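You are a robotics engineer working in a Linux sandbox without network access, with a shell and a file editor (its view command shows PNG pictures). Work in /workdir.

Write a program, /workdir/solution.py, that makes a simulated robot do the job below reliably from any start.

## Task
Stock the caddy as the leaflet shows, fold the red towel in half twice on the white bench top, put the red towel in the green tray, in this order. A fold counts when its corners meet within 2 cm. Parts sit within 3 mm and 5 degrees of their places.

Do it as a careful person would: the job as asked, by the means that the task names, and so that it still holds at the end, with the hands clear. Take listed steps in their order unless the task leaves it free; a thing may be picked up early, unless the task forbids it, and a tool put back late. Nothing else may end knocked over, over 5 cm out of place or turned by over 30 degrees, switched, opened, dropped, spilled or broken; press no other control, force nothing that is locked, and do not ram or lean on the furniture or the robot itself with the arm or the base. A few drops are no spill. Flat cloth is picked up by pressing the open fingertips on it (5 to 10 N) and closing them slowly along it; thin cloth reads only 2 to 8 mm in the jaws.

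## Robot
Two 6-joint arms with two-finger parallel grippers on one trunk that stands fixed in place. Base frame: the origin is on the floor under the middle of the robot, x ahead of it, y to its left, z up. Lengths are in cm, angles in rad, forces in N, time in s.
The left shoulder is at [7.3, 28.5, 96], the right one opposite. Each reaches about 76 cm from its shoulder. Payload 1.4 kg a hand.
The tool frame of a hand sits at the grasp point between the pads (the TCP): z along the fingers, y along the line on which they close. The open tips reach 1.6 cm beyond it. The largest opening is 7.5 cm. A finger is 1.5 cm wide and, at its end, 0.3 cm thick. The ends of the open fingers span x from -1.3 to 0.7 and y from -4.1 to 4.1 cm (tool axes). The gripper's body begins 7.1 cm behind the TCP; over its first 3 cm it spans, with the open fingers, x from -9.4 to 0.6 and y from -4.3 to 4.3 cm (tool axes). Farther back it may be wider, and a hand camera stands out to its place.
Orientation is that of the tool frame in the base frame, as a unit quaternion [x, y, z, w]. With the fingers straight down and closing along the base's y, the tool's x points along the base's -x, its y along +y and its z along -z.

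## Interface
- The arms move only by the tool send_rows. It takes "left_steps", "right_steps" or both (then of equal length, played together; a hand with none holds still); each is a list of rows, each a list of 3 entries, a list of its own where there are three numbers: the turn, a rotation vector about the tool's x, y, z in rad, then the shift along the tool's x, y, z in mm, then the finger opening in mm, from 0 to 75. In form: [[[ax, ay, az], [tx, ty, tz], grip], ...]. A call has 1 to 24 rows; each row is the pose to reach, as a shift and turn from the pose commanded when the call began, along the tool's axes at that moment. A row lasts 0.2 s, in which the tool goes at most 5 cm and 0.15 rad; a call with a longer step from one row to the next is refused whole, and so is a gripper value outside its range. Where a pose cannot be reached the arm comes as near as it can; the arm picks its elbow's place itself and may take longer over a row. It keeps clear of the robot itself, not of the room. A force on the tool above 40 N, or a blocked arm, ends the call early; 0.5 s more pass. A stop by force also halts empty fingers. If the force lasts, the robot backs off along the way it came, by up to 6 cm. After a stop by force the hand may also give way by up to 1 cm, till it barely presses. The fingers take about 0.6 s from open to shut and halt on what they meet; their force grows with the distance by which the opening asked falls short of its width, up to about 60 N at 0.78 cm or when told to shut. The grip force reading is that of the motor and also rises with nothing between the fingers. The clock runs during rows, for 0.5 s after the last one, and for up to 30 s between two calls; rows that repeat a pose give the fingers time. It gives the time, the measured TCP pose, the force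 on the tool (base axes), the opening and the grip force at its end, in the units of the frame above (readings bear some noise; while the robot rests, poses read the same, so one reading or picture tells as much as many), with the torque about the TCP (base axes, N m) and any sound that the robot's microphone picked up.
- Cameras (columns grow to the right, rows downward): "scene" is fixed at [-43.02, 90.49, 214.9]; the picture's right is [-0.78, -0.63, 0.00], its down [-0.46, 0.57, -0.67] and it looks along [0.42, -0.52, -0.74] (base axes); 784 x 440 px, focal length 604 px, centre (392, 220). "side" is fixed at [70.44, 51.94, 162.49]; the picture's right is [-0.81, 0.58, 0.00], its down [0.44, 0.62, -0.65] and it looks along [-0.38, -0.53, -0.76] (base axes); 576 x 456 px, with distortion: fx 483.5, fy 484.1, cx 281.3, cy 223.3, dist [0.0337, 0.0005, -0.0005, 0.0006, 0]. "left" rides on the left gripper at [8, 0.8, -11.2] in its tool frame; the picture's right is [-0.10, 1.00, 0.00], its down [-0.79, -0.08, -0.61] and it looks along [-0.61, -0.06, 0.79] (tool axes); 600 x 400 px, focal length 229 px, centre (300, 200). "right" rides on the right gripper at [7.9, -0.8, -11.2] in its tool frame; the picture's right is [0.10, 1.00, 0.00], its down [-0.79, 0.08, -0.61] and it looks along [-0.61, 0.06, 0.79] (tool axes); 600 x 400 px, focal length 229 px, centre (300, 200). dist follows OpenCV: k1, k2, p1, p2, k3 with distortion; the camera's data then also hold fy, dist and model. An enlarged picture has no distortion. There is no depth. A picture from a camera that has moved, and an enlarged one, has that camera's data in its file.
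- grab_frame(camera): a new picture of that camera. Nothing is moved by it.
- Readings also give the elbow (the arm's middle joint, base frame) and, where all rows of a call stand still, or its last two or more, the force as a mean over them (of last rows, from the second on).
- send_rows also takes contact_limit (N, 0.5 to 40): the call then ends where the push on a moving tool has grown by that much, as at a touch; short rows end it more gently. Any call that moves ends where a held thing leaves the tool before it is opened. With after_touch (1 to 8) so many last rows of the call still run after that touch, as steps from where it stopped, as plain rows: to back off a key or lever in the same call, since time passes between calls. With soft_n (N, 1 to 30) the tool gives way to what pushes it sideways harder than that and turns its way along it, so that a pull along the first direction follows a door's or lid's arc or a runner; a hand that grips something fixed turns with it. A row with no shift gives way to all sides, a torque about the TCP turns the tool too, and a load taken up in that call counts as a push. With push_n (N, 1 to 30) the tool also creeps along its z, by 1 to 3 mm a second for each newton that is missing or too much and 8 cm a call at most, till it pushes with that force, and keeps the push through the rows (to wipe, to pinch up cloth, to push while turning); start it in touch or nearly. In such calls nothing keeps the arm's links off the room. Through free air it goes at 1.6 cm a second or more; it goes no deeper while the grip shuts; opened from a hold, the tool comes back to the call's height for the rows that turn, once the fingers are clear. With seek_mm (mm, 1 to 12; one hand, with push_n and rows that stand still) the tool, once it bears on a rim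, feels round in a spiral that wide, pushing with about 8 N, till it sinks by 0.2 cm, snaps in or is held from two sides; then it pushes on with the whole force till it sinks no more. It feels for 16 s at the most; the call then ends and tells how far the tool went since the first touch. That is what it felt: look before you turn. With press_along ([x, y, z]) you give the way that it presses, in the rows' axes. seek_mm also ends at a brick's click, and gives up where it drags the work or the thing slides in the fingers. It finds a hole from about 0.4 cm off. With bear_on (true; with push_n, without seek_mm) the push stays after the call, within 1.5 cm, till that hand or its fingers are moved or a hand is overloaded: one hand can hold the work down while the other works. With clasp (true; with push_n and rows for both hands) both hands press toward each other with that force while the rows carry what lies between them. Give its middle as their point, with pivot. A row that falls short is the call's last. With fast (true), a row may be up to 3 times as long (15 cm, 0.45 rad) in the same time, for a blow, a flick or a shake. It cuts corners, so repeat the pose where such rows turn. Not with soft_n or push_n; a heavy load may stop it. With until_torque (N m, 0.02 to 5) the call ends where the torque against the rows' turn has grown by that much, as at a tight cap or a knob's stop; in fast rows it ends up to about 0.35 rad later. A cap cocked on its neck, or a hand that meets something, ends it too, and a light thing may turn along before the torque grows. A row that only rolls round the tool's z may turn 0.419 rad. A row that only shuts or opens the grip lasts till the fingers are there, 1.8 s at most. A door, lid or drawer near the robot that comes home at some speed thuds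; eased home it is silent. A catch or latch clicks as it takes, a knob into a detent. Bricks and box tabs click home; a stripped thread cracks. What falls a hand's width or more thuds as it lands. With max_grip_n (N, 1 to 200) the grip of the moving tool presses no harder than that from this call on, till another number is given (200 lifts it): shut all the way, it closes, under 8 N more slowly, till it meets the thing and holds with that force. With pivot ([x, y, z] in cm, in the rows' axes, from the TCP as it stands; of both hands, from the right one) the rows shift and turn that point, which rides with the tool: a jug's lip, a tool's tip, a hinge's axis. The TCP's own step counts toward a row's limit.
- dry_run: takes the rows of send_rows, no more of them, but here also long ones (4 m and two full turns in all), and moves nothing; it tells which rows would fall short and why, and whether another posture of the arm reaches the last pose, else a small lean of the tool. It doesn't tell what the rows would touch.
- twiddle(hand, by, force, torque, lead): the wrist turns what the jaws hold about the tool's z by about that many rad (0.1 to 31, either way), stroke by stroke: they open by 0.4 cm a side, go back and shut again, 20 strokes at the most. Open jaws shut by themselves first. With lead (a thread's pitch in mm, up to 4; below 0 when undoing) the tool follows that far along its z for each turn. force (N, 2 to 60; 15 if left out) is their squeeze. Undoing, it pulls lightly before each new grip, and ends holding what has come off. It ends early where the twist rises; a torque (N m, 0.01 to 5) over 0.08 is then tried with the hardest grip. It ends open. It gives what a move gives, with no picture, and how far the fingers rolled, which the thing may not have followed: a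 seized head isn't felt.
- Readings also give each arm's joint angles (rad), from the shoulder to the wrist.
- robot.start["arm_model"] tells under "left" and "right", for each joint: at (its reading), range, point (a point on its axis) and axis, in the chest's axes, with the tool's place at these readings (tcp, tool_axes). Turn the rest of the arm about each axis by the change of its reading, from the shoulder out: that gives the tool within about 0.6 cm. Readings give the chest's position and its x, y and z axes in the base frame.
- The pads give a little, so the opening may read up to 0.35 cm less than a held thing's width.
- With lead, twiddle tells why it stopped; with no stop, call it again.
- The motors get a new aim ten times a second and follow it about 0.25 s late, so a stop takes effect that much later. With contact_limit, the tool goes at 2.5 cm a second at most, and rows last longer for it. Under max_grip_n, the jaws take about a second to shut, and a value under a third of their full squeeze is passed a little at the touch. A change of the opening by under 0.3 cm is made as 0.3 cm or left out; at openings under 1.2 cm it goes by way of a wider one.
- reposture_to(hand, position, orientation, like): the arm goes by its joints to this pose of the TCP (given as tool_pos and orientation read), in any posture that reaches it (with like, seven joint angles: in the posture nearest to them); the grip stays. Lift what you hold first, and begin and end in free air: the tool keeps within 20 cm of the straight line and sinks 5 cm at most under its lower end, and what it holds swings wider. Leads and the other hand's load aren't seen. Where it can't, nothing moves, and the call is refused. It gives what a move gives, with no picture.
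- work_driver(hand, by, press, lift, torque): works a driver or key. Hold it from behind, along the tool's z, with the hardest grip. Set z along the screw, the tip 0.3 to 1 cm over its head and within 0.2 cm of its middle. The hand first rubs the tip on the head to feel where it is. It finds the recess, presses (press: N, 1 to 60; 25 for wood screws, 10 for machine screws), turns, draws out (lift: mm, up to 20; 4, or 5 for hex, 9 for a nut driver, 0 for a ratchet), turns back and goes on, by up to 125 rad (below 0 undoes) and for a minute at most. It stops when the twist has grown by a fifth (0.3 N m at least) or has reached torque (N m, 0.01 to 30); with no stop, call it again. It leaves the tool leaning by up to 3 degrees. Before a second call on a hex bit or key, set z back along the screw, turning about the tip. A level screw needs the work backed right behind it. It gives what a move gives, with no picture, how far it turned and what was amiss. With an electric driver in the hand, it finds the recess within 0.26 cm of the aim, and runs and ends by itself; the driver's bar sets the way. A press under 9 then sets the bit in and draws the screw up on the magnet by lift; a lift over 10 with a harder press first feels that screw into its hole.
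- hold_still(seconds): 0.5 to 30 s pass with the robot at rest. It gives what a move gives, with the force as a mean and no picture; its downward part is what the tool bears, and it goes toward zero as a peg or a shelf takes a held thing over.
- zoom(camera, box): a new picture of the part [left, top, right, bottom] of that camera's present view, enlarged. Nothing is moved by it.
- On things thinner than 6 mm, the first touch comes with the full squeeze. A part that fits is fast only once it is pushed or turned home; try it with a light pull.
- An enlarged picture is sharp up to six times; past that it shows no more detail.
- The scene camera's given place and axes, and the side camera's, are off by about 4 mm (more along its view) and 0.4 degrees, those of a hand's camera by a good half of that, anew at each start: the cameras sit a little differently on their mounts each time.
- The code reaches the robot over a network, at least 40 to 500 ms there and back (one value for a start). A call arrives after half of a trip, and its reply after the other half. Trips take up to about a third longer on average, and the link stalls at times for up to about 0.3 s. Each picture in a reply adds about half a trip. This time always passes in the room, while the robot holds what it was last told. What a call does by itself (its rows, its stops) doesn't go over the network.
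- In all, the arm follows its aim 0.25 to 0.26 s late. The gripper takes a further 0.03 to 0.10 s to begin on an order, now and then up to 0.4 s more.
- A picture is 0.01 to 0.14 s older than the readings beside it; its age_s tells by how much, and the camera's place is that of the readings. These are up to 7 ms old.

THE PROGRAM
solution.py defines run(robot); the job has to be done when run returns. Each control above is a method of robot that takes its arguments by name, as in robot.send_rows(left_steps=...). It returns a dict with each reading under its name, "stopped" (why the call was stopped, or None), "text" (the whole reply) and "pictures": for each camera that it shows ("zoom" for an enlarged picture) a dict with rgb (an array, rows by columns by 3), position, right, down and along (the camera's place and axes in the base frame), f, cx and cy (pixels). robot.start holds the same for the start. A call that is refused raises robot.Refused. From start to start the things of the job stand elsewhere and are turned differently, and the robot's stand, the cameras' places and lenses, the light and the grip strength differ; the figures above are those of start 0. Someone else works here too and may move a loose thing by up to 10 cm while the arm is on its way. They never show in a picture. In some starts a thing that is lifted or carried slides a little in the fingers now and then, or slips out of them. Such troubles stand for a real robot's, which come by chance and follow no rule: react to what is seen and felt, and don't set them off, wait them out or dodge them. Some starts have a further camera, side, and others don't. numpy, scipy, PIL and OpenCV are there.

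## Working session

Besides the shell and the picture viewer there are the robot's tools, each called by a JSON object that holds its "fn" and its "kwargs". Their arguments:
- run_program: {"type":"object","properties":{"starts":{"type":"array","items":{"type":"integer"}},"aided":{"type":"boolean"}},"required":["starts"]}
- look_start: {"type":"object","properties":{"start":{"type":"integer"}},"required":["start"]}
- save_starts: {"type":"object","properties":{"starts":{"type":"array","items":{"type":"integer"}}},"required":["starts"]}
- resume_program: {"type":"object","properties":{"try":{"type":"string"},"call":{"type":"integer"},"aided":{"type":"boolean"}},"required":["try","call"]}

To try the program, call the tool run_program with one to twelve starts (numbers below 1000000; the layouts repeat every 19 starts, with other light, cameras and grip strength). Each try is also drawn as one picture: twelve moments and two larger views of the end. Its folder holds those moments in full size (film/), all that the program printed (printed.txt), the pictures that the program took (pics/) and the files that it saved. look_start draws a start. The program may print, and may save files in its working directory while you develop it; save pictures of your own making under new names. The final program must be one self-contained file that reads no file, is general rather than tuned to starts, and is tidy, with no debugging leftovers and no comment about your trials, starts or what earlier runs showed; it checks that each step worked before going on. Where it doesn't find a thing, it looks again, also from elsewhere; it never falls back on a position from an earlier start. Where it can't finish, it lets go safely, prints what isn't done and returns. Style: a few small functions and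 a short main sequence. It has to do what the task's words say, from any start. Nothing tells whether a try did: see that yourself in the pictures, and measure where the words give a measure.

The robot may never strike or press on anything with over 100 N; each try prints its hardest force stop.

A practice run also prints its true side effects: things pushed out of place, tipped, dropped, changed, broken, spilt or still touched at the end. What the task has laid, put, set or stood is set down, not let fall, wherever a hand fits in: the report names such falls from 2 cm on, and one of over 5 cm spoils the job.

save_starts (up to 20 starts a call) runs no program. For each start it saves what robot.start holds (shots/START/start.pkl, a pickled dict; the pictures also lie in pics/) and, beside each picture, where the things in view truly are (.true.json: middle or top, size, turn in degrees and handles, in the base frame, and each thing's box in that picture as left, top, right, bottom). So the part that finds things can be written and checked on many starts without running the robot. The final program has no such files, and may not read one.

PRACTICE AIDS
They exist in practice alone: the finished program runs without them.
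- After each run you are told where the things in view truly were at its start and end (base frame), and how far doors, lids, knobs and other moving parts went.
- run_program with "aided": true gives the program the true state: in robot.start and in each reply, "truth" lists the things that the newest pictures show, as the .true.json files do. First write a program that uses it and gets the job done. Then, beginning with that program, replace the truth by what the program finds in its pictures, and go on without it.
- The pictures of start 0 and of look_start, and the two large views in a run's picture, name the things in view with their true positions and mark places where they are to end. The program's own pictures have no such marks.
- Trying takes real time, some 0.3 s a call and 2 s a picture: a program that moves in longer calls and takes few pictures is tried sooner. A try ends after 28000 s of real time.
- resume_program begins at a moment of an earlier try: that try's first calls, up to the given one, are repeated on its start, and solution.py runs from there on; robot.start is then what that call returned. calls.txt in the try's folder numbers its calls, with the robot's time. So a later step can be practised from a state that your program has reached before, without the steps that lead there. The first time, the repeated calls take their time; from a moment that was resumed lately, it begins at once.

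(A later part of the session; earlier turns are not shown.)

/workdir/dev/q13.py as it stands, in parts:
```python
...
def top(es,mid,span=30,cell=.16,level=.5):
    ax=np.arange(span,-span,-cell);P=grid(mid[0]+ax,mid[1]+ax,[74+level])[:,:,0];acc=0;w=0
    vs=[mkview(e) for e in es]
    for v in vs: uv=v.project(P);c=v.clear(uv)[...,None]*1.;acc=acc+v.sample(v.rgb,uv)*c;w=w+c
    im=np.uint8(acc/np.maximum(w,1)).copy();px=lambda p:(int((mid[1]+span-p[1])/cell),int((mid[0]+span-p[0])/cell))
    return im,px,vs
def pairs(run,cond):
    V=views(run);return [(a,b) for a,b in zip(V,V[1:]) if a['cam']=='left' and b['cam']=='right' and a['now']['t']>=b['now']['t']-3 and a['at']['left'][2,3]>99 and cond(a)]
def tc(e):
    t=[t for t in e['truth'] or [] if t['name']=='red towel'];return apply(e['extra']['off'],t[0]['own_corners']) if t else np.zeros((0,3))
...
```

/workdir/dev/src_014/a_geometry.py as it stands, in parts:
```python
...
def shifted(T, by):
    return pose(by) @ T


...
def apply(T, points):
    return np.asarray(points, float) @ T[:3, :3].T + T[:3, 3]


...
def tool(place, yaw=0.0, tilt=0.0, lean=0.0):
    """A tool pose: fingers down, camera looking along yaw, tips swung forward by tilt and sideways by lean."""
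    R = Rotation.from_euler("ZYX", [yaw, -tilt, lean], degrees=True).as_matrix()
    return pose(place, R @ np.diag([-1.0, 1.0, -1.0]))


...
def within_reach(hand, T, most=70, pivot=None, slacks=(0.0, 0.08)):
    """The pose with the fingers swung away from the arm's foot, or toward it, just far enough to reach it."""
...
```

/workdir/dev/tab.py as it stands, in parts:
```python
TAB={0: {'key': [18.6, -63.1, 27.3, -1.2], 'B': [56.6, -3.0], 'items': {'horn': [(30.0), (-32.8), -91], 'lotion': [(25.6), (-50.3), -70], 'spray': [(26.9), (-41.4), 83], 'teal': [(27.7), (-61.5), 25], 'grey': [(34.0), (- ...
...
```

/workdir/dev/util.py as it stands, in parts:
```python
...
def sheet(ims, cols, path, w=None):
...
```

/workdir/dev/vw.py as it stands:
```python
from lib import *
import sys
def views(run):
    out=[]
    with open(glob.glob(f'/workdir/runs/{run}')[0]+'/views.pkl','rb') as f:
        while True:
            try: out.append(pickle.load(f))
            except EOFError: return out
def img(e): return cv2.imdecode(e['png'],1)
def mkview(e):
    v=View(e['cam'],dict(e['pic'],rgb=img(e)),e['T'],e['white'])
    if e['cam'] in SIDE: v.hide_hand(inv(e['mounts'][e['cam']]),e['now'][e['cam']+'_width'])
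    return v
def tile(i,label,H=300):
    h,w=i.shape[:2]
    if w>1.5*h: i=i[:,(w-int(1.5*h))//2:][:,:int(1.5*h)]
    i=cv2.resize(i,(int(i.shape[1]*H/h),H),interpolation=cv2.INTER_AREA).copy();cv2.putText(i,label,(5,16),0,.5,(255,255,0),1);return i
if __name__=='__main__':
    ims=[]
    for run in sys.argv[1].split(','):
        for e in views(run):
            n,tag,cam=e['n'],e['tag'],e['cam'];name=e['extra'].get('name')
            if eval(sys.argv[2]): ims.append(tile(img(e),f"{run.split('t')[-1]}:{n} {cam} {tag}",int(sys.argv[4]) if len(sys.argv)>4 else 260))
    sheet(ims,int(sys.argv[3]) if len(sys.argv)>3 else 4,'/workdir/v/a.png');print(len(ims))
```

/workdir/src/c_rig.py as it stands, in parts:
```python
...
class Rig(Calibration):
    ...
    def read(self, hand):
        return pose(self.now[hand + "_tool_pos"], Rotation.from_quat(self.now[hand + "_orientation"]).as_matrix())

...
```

View /workdir/v/a.png

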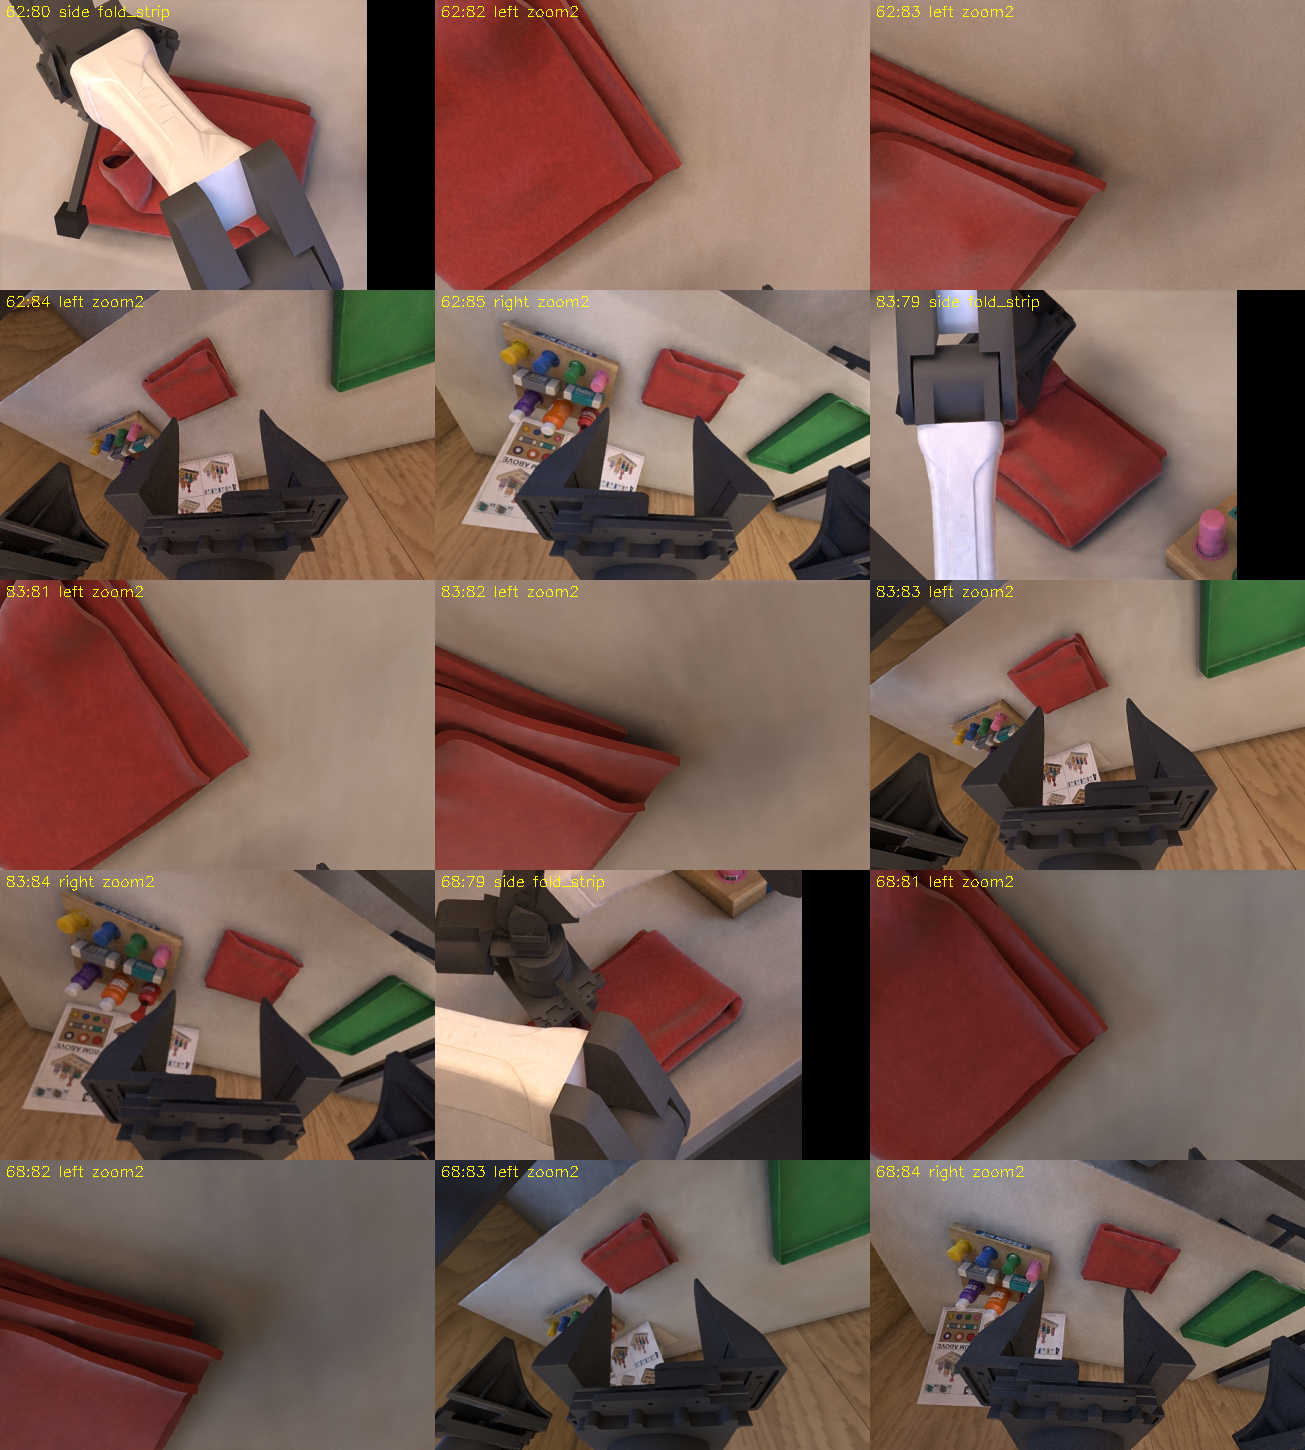

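```bash
cd /workdir/dev; for s in 62 70 83 68; do sed -n '/> fold_open/,/F1/p' ../runs/015_start$s/log.txt | cut -d']' -f2- | grep -vE "prepinch|> fold" | cut -c1-170; done; grep -n "def run" -A16 e8.py | cut -c1-250; cat build.sh ed.py; python3 vw.py 015_start62,015_start70 "tag=='fold_open' or tag=='after fold_open'" 4 215
```

```text
   aim -14.08 -14.24
   pinched w 0.38 0.38 27.5 27.7 74.3 | 52.9 28.1 74.6 | 54.3 -13.5 74.3 | 28.8 -13.5 74.6 0.9 77.5 tips [40.1 25.4 76.1] [ 41.3 -10.9  75.8]
   carried w 0.38 0.38 40.0 30.4 77.6 | 42.0 29.9 77.6 | 41.7 -11.4 77.6 | 39.7 -11.1 77.5 0.12 92.2 tips [41.  28.8 90.8] [40.9 -9.2 90.9]
   carried w 0.38 0.38 45.5 30.5 74.3 | 46.3 30.1 75.2 | 46.5 -11.5 74.6 | 45.7 -11.3 74.3 0.5 77.3 tips [33.  28.8 75.9] [32.9 -9.4 75.9]
 <fold_open w 4.48 4.48 45.4 30.5 74.3 | 46.3 30.1 75.2 | 46.5 -11.5 74.6 | 45.7 -11.3 74.3 0.51 76.2 tips [28.6 28.9 96.4] [29.  -9.5 96.7]
 F1 45 [ 0.9 -0.4  0.9] [ 0.8 -0.2  0.3]
   aim -14.7 -14.43
   pinched w 0.35 0.37 26.0 27.8 74.6 | 51.3 27.0 74.7 | 50.2 -14.6 74.3 | 24.5 -13.9 74.5 0.91 77.6 tips [37.9 25.3 76. ] [ 37.2 -11.5  76. ]
   carried w 0.35 0.35 35.8 30.4 78.1 | 37.9 29.3 77.9 | 38.9 -11.0 77.5 | 36.9 -10.8 77.5 0.11 92.7 tips [37.8 29.  91.1] [37.9 -9.  91.1]
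   carried w 0.33 0.35 48.6 30.7 74.3 | 49.6 30.3 75.3 | 49.1 -11.3 74.6 | 48.3 -11.2 74.3 0.5 77.2 tips [35.8 29.2 76. ] [35.5 -8.9 75.6]
 NOTE right roached as far as the arm can: row 1 (row 1: the arm would meet the robot's body; short by 0.9 cm and 0.0 rad) fold_open
 BLOCKED fold_open let_go fold_open
 <fold_open w 4.53 4.47 48.6 30.7 74.3 | 49.6 30.3 75.3 | 49.1 -11.3 74.6 | 48.3 -11.2 74.3 0.5 76.7 tips [34.7 29.3 96.4] [35.8 -8.7 96.4]
 F1 58 [ 1.  -0.4  1. ] [ 0.8 -0.1  0.3]
   aim -13.9 -14.12
   pinched w 0.35 0.38 20.9 27.5 74.5 | 45.6 30.2 74.7 | 51.6 -11.0 74.3 | 25.8 -13.7 75.0 0.91 77.8 tips [33.7 26.4 76.3] [38.5 -9.9 75.9]
   carried w 0.35 0.35 35.9 30.6 79.1 | 37.2 29.6 77.9 | 37.1 -11.5 77.6 | 35.1 -10.7 77.5 0.09 92.4 tips [36.2 28.6 90.9] [36.2 -9.5 91. ]
   carried w 0.35 0.35 41.4 30.5 74.3 | 43.5 29.8 75.1 | 43.5 -11.8 74.6 | 42.7 -11.3 74.3 0.51 77.3 tips [30.7 28.3 75.8] [30.3 -9.5 76. ]
 <fold_open w 4.45 4.45 41.5 30.4 74.3 | 43.3 29.8 75.1 | 43.6 -11.9 74.6 | 42.7 -11.3 74.3 0.52 76.8 tips [26.3 28.4 96.8] [26.1 -9.8 96.5]
 F1 30 [ 1.8 -0.6  0.8] [ 0.9 -0.6  0.3]
   aim -14.19 -14.21
   pinched w 0.38 0.38 25.9 22.8 74.6 | 50.7 24.3 74.7 | 54.9 -17.2 74.3 | 29.6 -18.6 74.6 0.9 77.5 tips [38.2 20.4 75.9] [ 41.7 -15.3  76.1]
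   carried w 0.38 0.38 39.6 25.5 78.3 | 40.8 24.6 77.8 | 40.8 -16.5 77.4 | 39.4 -15.9 77.4 0.11 92.5 tips [39.8 23.6 91.1] [ 40.1 -14.4  90.8]
   carried w 0.36 0.38 42.4 25.2 74.3 | 44.0 24.4 75.3 | 43.5 -17.0 74.6 | 42.8 -16.7 74.3 0.51 77.2 tips [30.8 23.3 75.7] [ 30.2 -14.4  75.9]
 <fold_open w 4.45 4.47 42.4 25.2 74.3 | 44.0 24.4 75.3 | 43.5 -17.0 74.6 | 42.8 -16.7 74.3 0.52 76.8 tips [26.5 23.6 96.2] [ 26.1 -14.8  96.3]
 F1 30 [ 1.6 -0.8  1. ] [ 0.7 -0.3  0.3]
24:    def run_(L,speed=11): return rig.move({h:[l[h] for l in L] for h in SIDE},speed)
25-    m=np.array(apply(rig.off,rig.tw['centre']));sp={}
26-    for h,k,ins in (('left',0,1.0),('right',3,1.6 if first else 1.0)):
27-        d=unit((m-C[k])[:2]);sp[h]=(C[k][:2]+ins*d,np.clip(heading(d),-50,50))
28-    y0=[v[1] for v in sp.values()];sp=side_by_side(rig,sp);rig.say('yaws',np.round(y0),np.round([v[1] for v in sp.values()]),norm(sp['left'][0]-sp['right'][0]))
29-    hover(rig,sp,3.8);report(rig,'over',SIDE if first else ())
30-    ok=pinch(rig,sp);report(rig,'pinched')
31-    if not ok: let_go(rig,SIDE);return overview(rig,'start')
32-    (a,ya),(b,yb)=sp.values();u=unit(a-b);w=max(27,norm(a-b)-2);c=np.array([max((a+b)[0]/2,x0+6),yc]);yaw=dict(left=ya,right=yb)
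33-    run_([{h:fingertips(h,sp[h][0]+SIDE[h]*u*(w-norm(a-b))/6,8,yaw[h]) for h in SIDE},{h:fingertips(h,c+SIDE[h]*u*w/2,17,yaw[h]) for h in SIDE},both(x0+8,31,max(33,w))])
34-    for k in range(7):
35-        a=norm(tips(rig,'left')-tips(rig,'right'));run_([both(x0+8,31,a+1.4)],5);b=norm(tips(rig,'left')-tips(rig,'right'))
36-        if b-a<.7 or b>38.2: break
37-    w=b-var['slack'];run_([both(x0+8,31,w-.7)],5);report(rig,'hang1',('side',))
38-    xt=min(B[0]+2,66);xe=max(24,min(B[0]-34,xt-36))
39-    run_([both(xt+2,30.5,w)]);run_([both(xt-4,26,w),both(xe+20,20,w),both(xe+10,9.5,w),both(xe+3.5,3,w),both(xe,1,w)]);report(rig,'laid1')
40-    let_go(rig,SIDE,3,(-1.5,0));return overview(rig,'flat1')
--
45:    def run_(L,speed=11): return rig.move({h:[l[h] for l in L] for h in SIDE},speed)
46-    u=unit((C[1]-C[2])[:2]);v=np.array([u[1],-u[0]])
47-    E={'left':C[1,:2]-14.6*v,'right':C[2,:2]-14.6*v}
48-    G={h:(E[h]-SIDE[h]*u*1.8+var['sh']*v,heading(-SIDE[h]*u)) for h in SIDE};w=norm(E['left']-E['right'])-3.6
49-    hover(rig,G,4.5);pinch(rig,G);report(rig,'lift2')
50-    xm=(E['left'][0]+E['right'][0])/2;run_([both(xm,8,w),both(xm,17,w)],8);report(rig,'hang2')
51-    run_([both(xB+1+d,z,w,l) for d,z,l in lay_path(13,30)],9);report(rig,'fold1 held')
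52-    let_go(rig,SIDE,4.5,(-4,0))
53-    C=overview(rig,'fold1',(xB+7,yc),zoom=True);rig.say('F1',(C[1]-C[0]).round(1),(C[2]-C[3]).round(1))
54-    if var['drag']:
55-        e={'left':(C[1]-C[0])[0],'right':(C[2]-C[3])[0]};K={'left':C[1,:2],'right':C[2,:2]}
56-        P={h:K[h]-SIDE[h]*u*3-v*(3.5 if e[h]<0 else 8) for h in SIDE}
57-        hover(rig,{h:(P[h],-45*SIDE[h]) for h in SIDE},0.8);press(rig,{h:fingertips(h,P[h],.8,-45*SIDE[h]) for h in SIDE},var['drag']);report(rig,'pressed')
58-        rig.send({h:[shifted(rig.read(h),[-f*(e[h]+.3*np.sign(e[h])),0,0]) for f in np.linspace(0,1,5)] for h in SIDE});report(rig,'dragged')
59-        rig.move({h:[shifted(rig.at(h),UP*5)] for h in SIDE},7)
60-        C=overview(rig,'fold1b',(xB+7,yc));rig.say('F1b',var['drag'],(C[1]-C[0]).round(1),(C[2]-C[3]).round(1))
61-    return C
--
99:def run(robot):
100-    rig=Rig(robot);s=layout(robot)
101-    try:
102-        rig.tag='find';find_caddy(rig);rig.tag='cal';calibrate(rig)
103-        rig.off=rig.caddy()@inv(standing(np.add(TAB[s]['B'],[-8.5,-37.5]),0,77));rig.say('layout',s,VAR(s),rig.off[:2,3])
104-        try: stock_caddy(rig);rig.say('STOCKED')
105-        except Failed as e: rig.say('FAILED',e)
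106-        travel(rig,{'right':parked('right')});x_towel(rig,s,VAR(s))
107-    except Exception: rig.say(traceback.format_exc())
#!/bin/bash
# build.sh [extra dev files...]
cd /workdir; cat src/[a-y]_*.py "$@" > solution.py; python3 -m py_compile solution.py && wc -l solution.py
def edit(p,*pairs):
    s=open(p).read()
    for a,b in pairs:
        if isinstance(a,tuple):
            i=s.index(a[0]);j=s.index(a[1],i) if a[1] else len(s);s=s[:i]+b+s[j:]
        else:
            assert s.count(a)==1,(p,a,s.count(a));s=s.replace(a,b)
    open(p,'w').write(s)
12
```

```bash
cd /workdir/dev; cat > q18.py <<'E'
from q13 import *
ims=[]
for run in sys.argv[1].split(','):
  for tag in sys.argv[2].split(','):
    try: a,b=pairs(run,lambda e:e['tag']==tag)[0]
    except IndexError: continue
    C=tc(a);im,px,vs=top((a,),C.mean(0),span=25,cell=.1)
    for i,c in enumerate(C): cv2.circle(im,px(c),3,(0,255,255),-1)
    ims.append(tile(np.uint8(np.clip(im*1.4,0,255)),f'{run[-2:]} {a["n"]} {tag}',330))
sheet(ims,4,'/workdir/v/a.png')
E
python3 q18.py 015_start62,015_start70,015_start83,015_start68 "after spread,after fold_open"; grep -h "<spread" ../runs/015_start{62,70,83,68}/log.txt | cut -c1-140
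```

```text
[408 614 p67] <spread w 2.97 2.97 27.0 26.7 75.7 | 54.2 28.2 74.6 | 55.8 -13.5 74.3 | 26.8 -12.6 74.6 0.93 76.9 tips [25.8 23.7 96.3] [ 25.5
[499 764 p81] <spread w 3.06 3.01 23.8 26.6 74.9 | 52.8 26.8 74.7 | 51.6 -14.7 74.3 | 22.7 -12.7 74.5 0.96 75.0 tips [22.2 24.  96.3] [ 22.6
[406 613 p66] <spread w 3.05 3.02 23.0 26.3 74.3 | 47.2 30.3 74.7 | 52.9 -11.0 74.3 | 23.5 -13.2 74.9 0.94 77.2 tips [21.9 24.1 96.4] [ 21.9
[482 722 p66] <spread w 3.04 3.02 27.1 22.4 74.3 | 52.1 24.2 74.6 | 56.0 -17.2 74.3 | 27.0 -17.9 74.6 0.93 77.0 tips [25.2 19.1 96. ] [ 25.8
```

View /workdir/v/a.png

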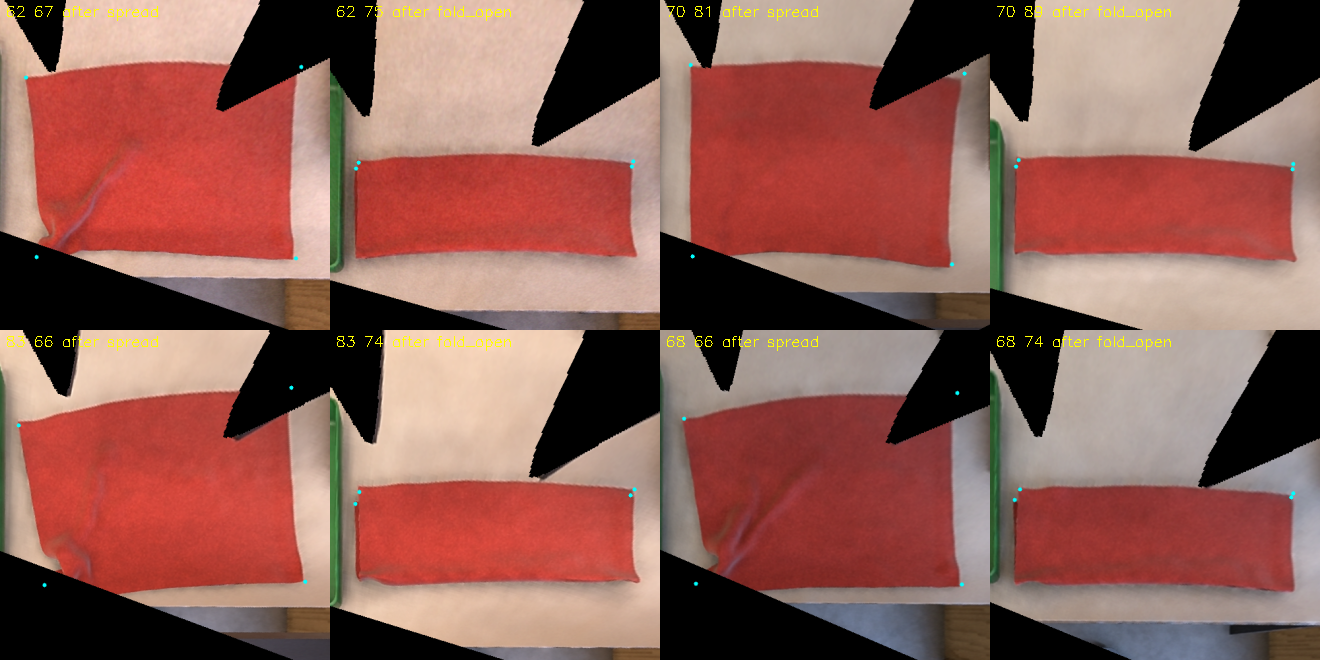

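```bash
cd /workdir/dev; python3 vw.py 015_start83,015_start68 "tag=='fold_open' and cam=='left'" 3 290
```

```text
4
```

View /workdir/v/a.png

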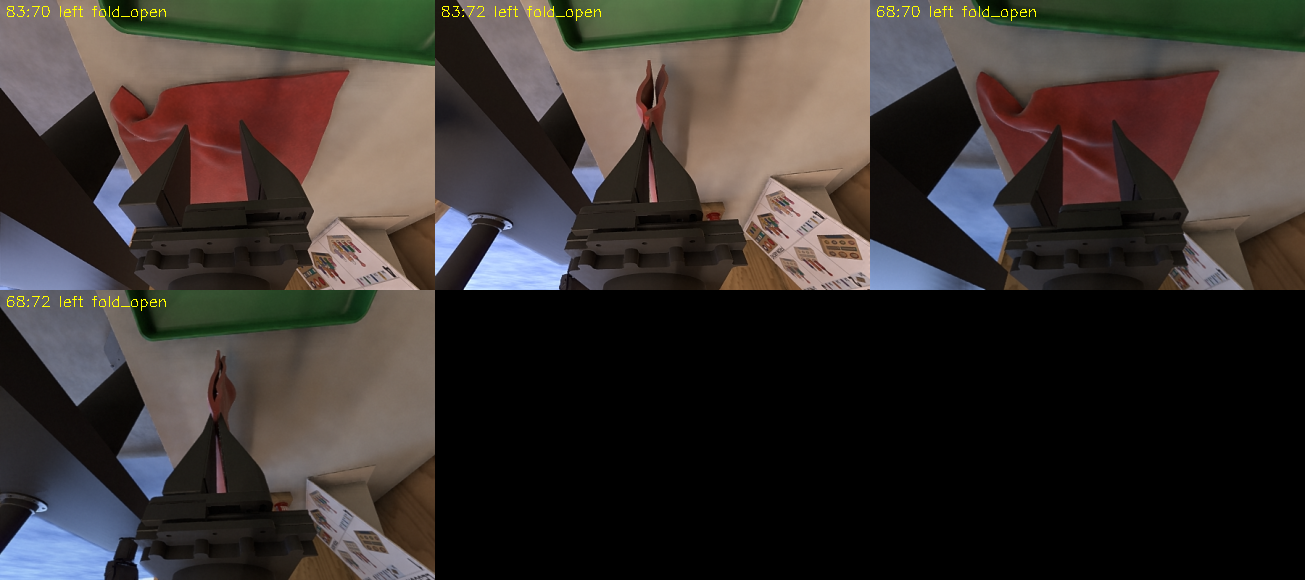

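```bash
cd /workdir/dev; ls ../runs/015_start68; tail -4 ../runs/015_start68/calls.txt | cut -c1-400; cat lib.py | head -20; python3 - <<'E'
from lib import *
exec(open('tab.py').read().split('def ')[0])
print(sorted((round(v['B'][0],1),round(v['B'][1],1),k) for k,v in TAB.items()))
for lift in (30,26,20):
  for y in (-20,-8):
    for x in range(66,84):
        try: T=within_reach('right',shifted(tool((0,0,0),45,4),np.array([x,y,74+lift])-apply(tool((0,0,0),45,4),(0,0,1.6))),pivot=np.array([x,y,74+lift]),slacks=[0])
        except Failed: print(lift,y,x-1,round(np.degrees(np.arccos(-T[2,2]))));break
E
```

```text
calls.txt
film
film.png
log.txt
pics
printed.txt
solution.py
views.pkl
351 597.1 s send_rows
352 601.1 s send_rows
353 602.1 s send_rows
354 606.5 s send_rows
import glob
from util import load,truth,sheet,pic,pickle,Image,json
for _f in sorted(glob.glob('/workdir/src/[a-y]_*.py')): exec(compile(open(_f).read(),_f,'exec'))
np.set_printoptions(precision=2,suppress=True,linewidth=170)
def camT(c): return pose(c['position'],Rotation.from_matrix(np.stack([c['right'],c['down'],c['along']],1)).as_matrix())
def bench_of(s): return np.array([t for t in truth(s) if t['name']=='white bench top'][0]['top'])
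def draw(view,outline,T,k=1,im=None,col=(0,255,0)):
    if im is None: im=cv2.resize(view.rgb.astype(np.uint8),None,fx=k,fy=k,interpolation=cv2.INTER_CUBIC)
    for c,P,N in outline(apply(inv(T),view.T[:3,3])):
        for p in view.project(apply(T,P[:,0])): cv2.circle(im,tuple(np.clip(np.rint((p*k-.5)*8),-1e6,1e6).astype(int)),6,col if c else (255,255,255),-1,cv2.LINE_AA,3)
    return im
ORDER=['horn','lotion','spray','teal','grey','pink','green','blue','yellow']
def true_items(s):
    """true start places by colour name (union over the cameras' lists)"""
    best=max((truth(s,c) for c in ('scene','side','right','left')),key=lambda T:sum(t['name'].split()[-1] in('horn','bottle','can','block','stick') for t in T))
    T=[t for t in best if t['name'].split()[-1] in('horn','bottle','can','block','stick')]
    assert len(T)==9,s
    return {n:standing(t['centre'],t['yaw']+90) for n,t in zip(ORDER,T)}
def rd(r,h): return pose(r[h+'_tool_pos'],Rotation.from_quat(r[h+'_orientation']).as_matrix())
class FakeRobot:
[(51.6, 7.0, 18), (56.6, -3.0, 0), (56.6, 7.0, 6), (56.6, 7.0, 7), (56.6, 7.0, 13), (56.6, 7.0, 16), (56.6, 12.0, 1), (61.6, 2.0, 3), (61.6, 2.0, 4), (61.6, 2.0, 8), (61.6, 2.0, 10), (61.6, 2.0, 11), (61.6, 2.0, 17), (61.6, 7.0, 5), (66.6, -3.0, 15), (66.6, 7.0, 9), (66.6, 7.0, 12), (66.6, 7.0, 14), (71.6, 12.0, 2)]
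30 -20 78 74
30 -8 75 74
26 -20 79 72
26 -8 76 73
20 -20 81 74
20 -8 78 74
```

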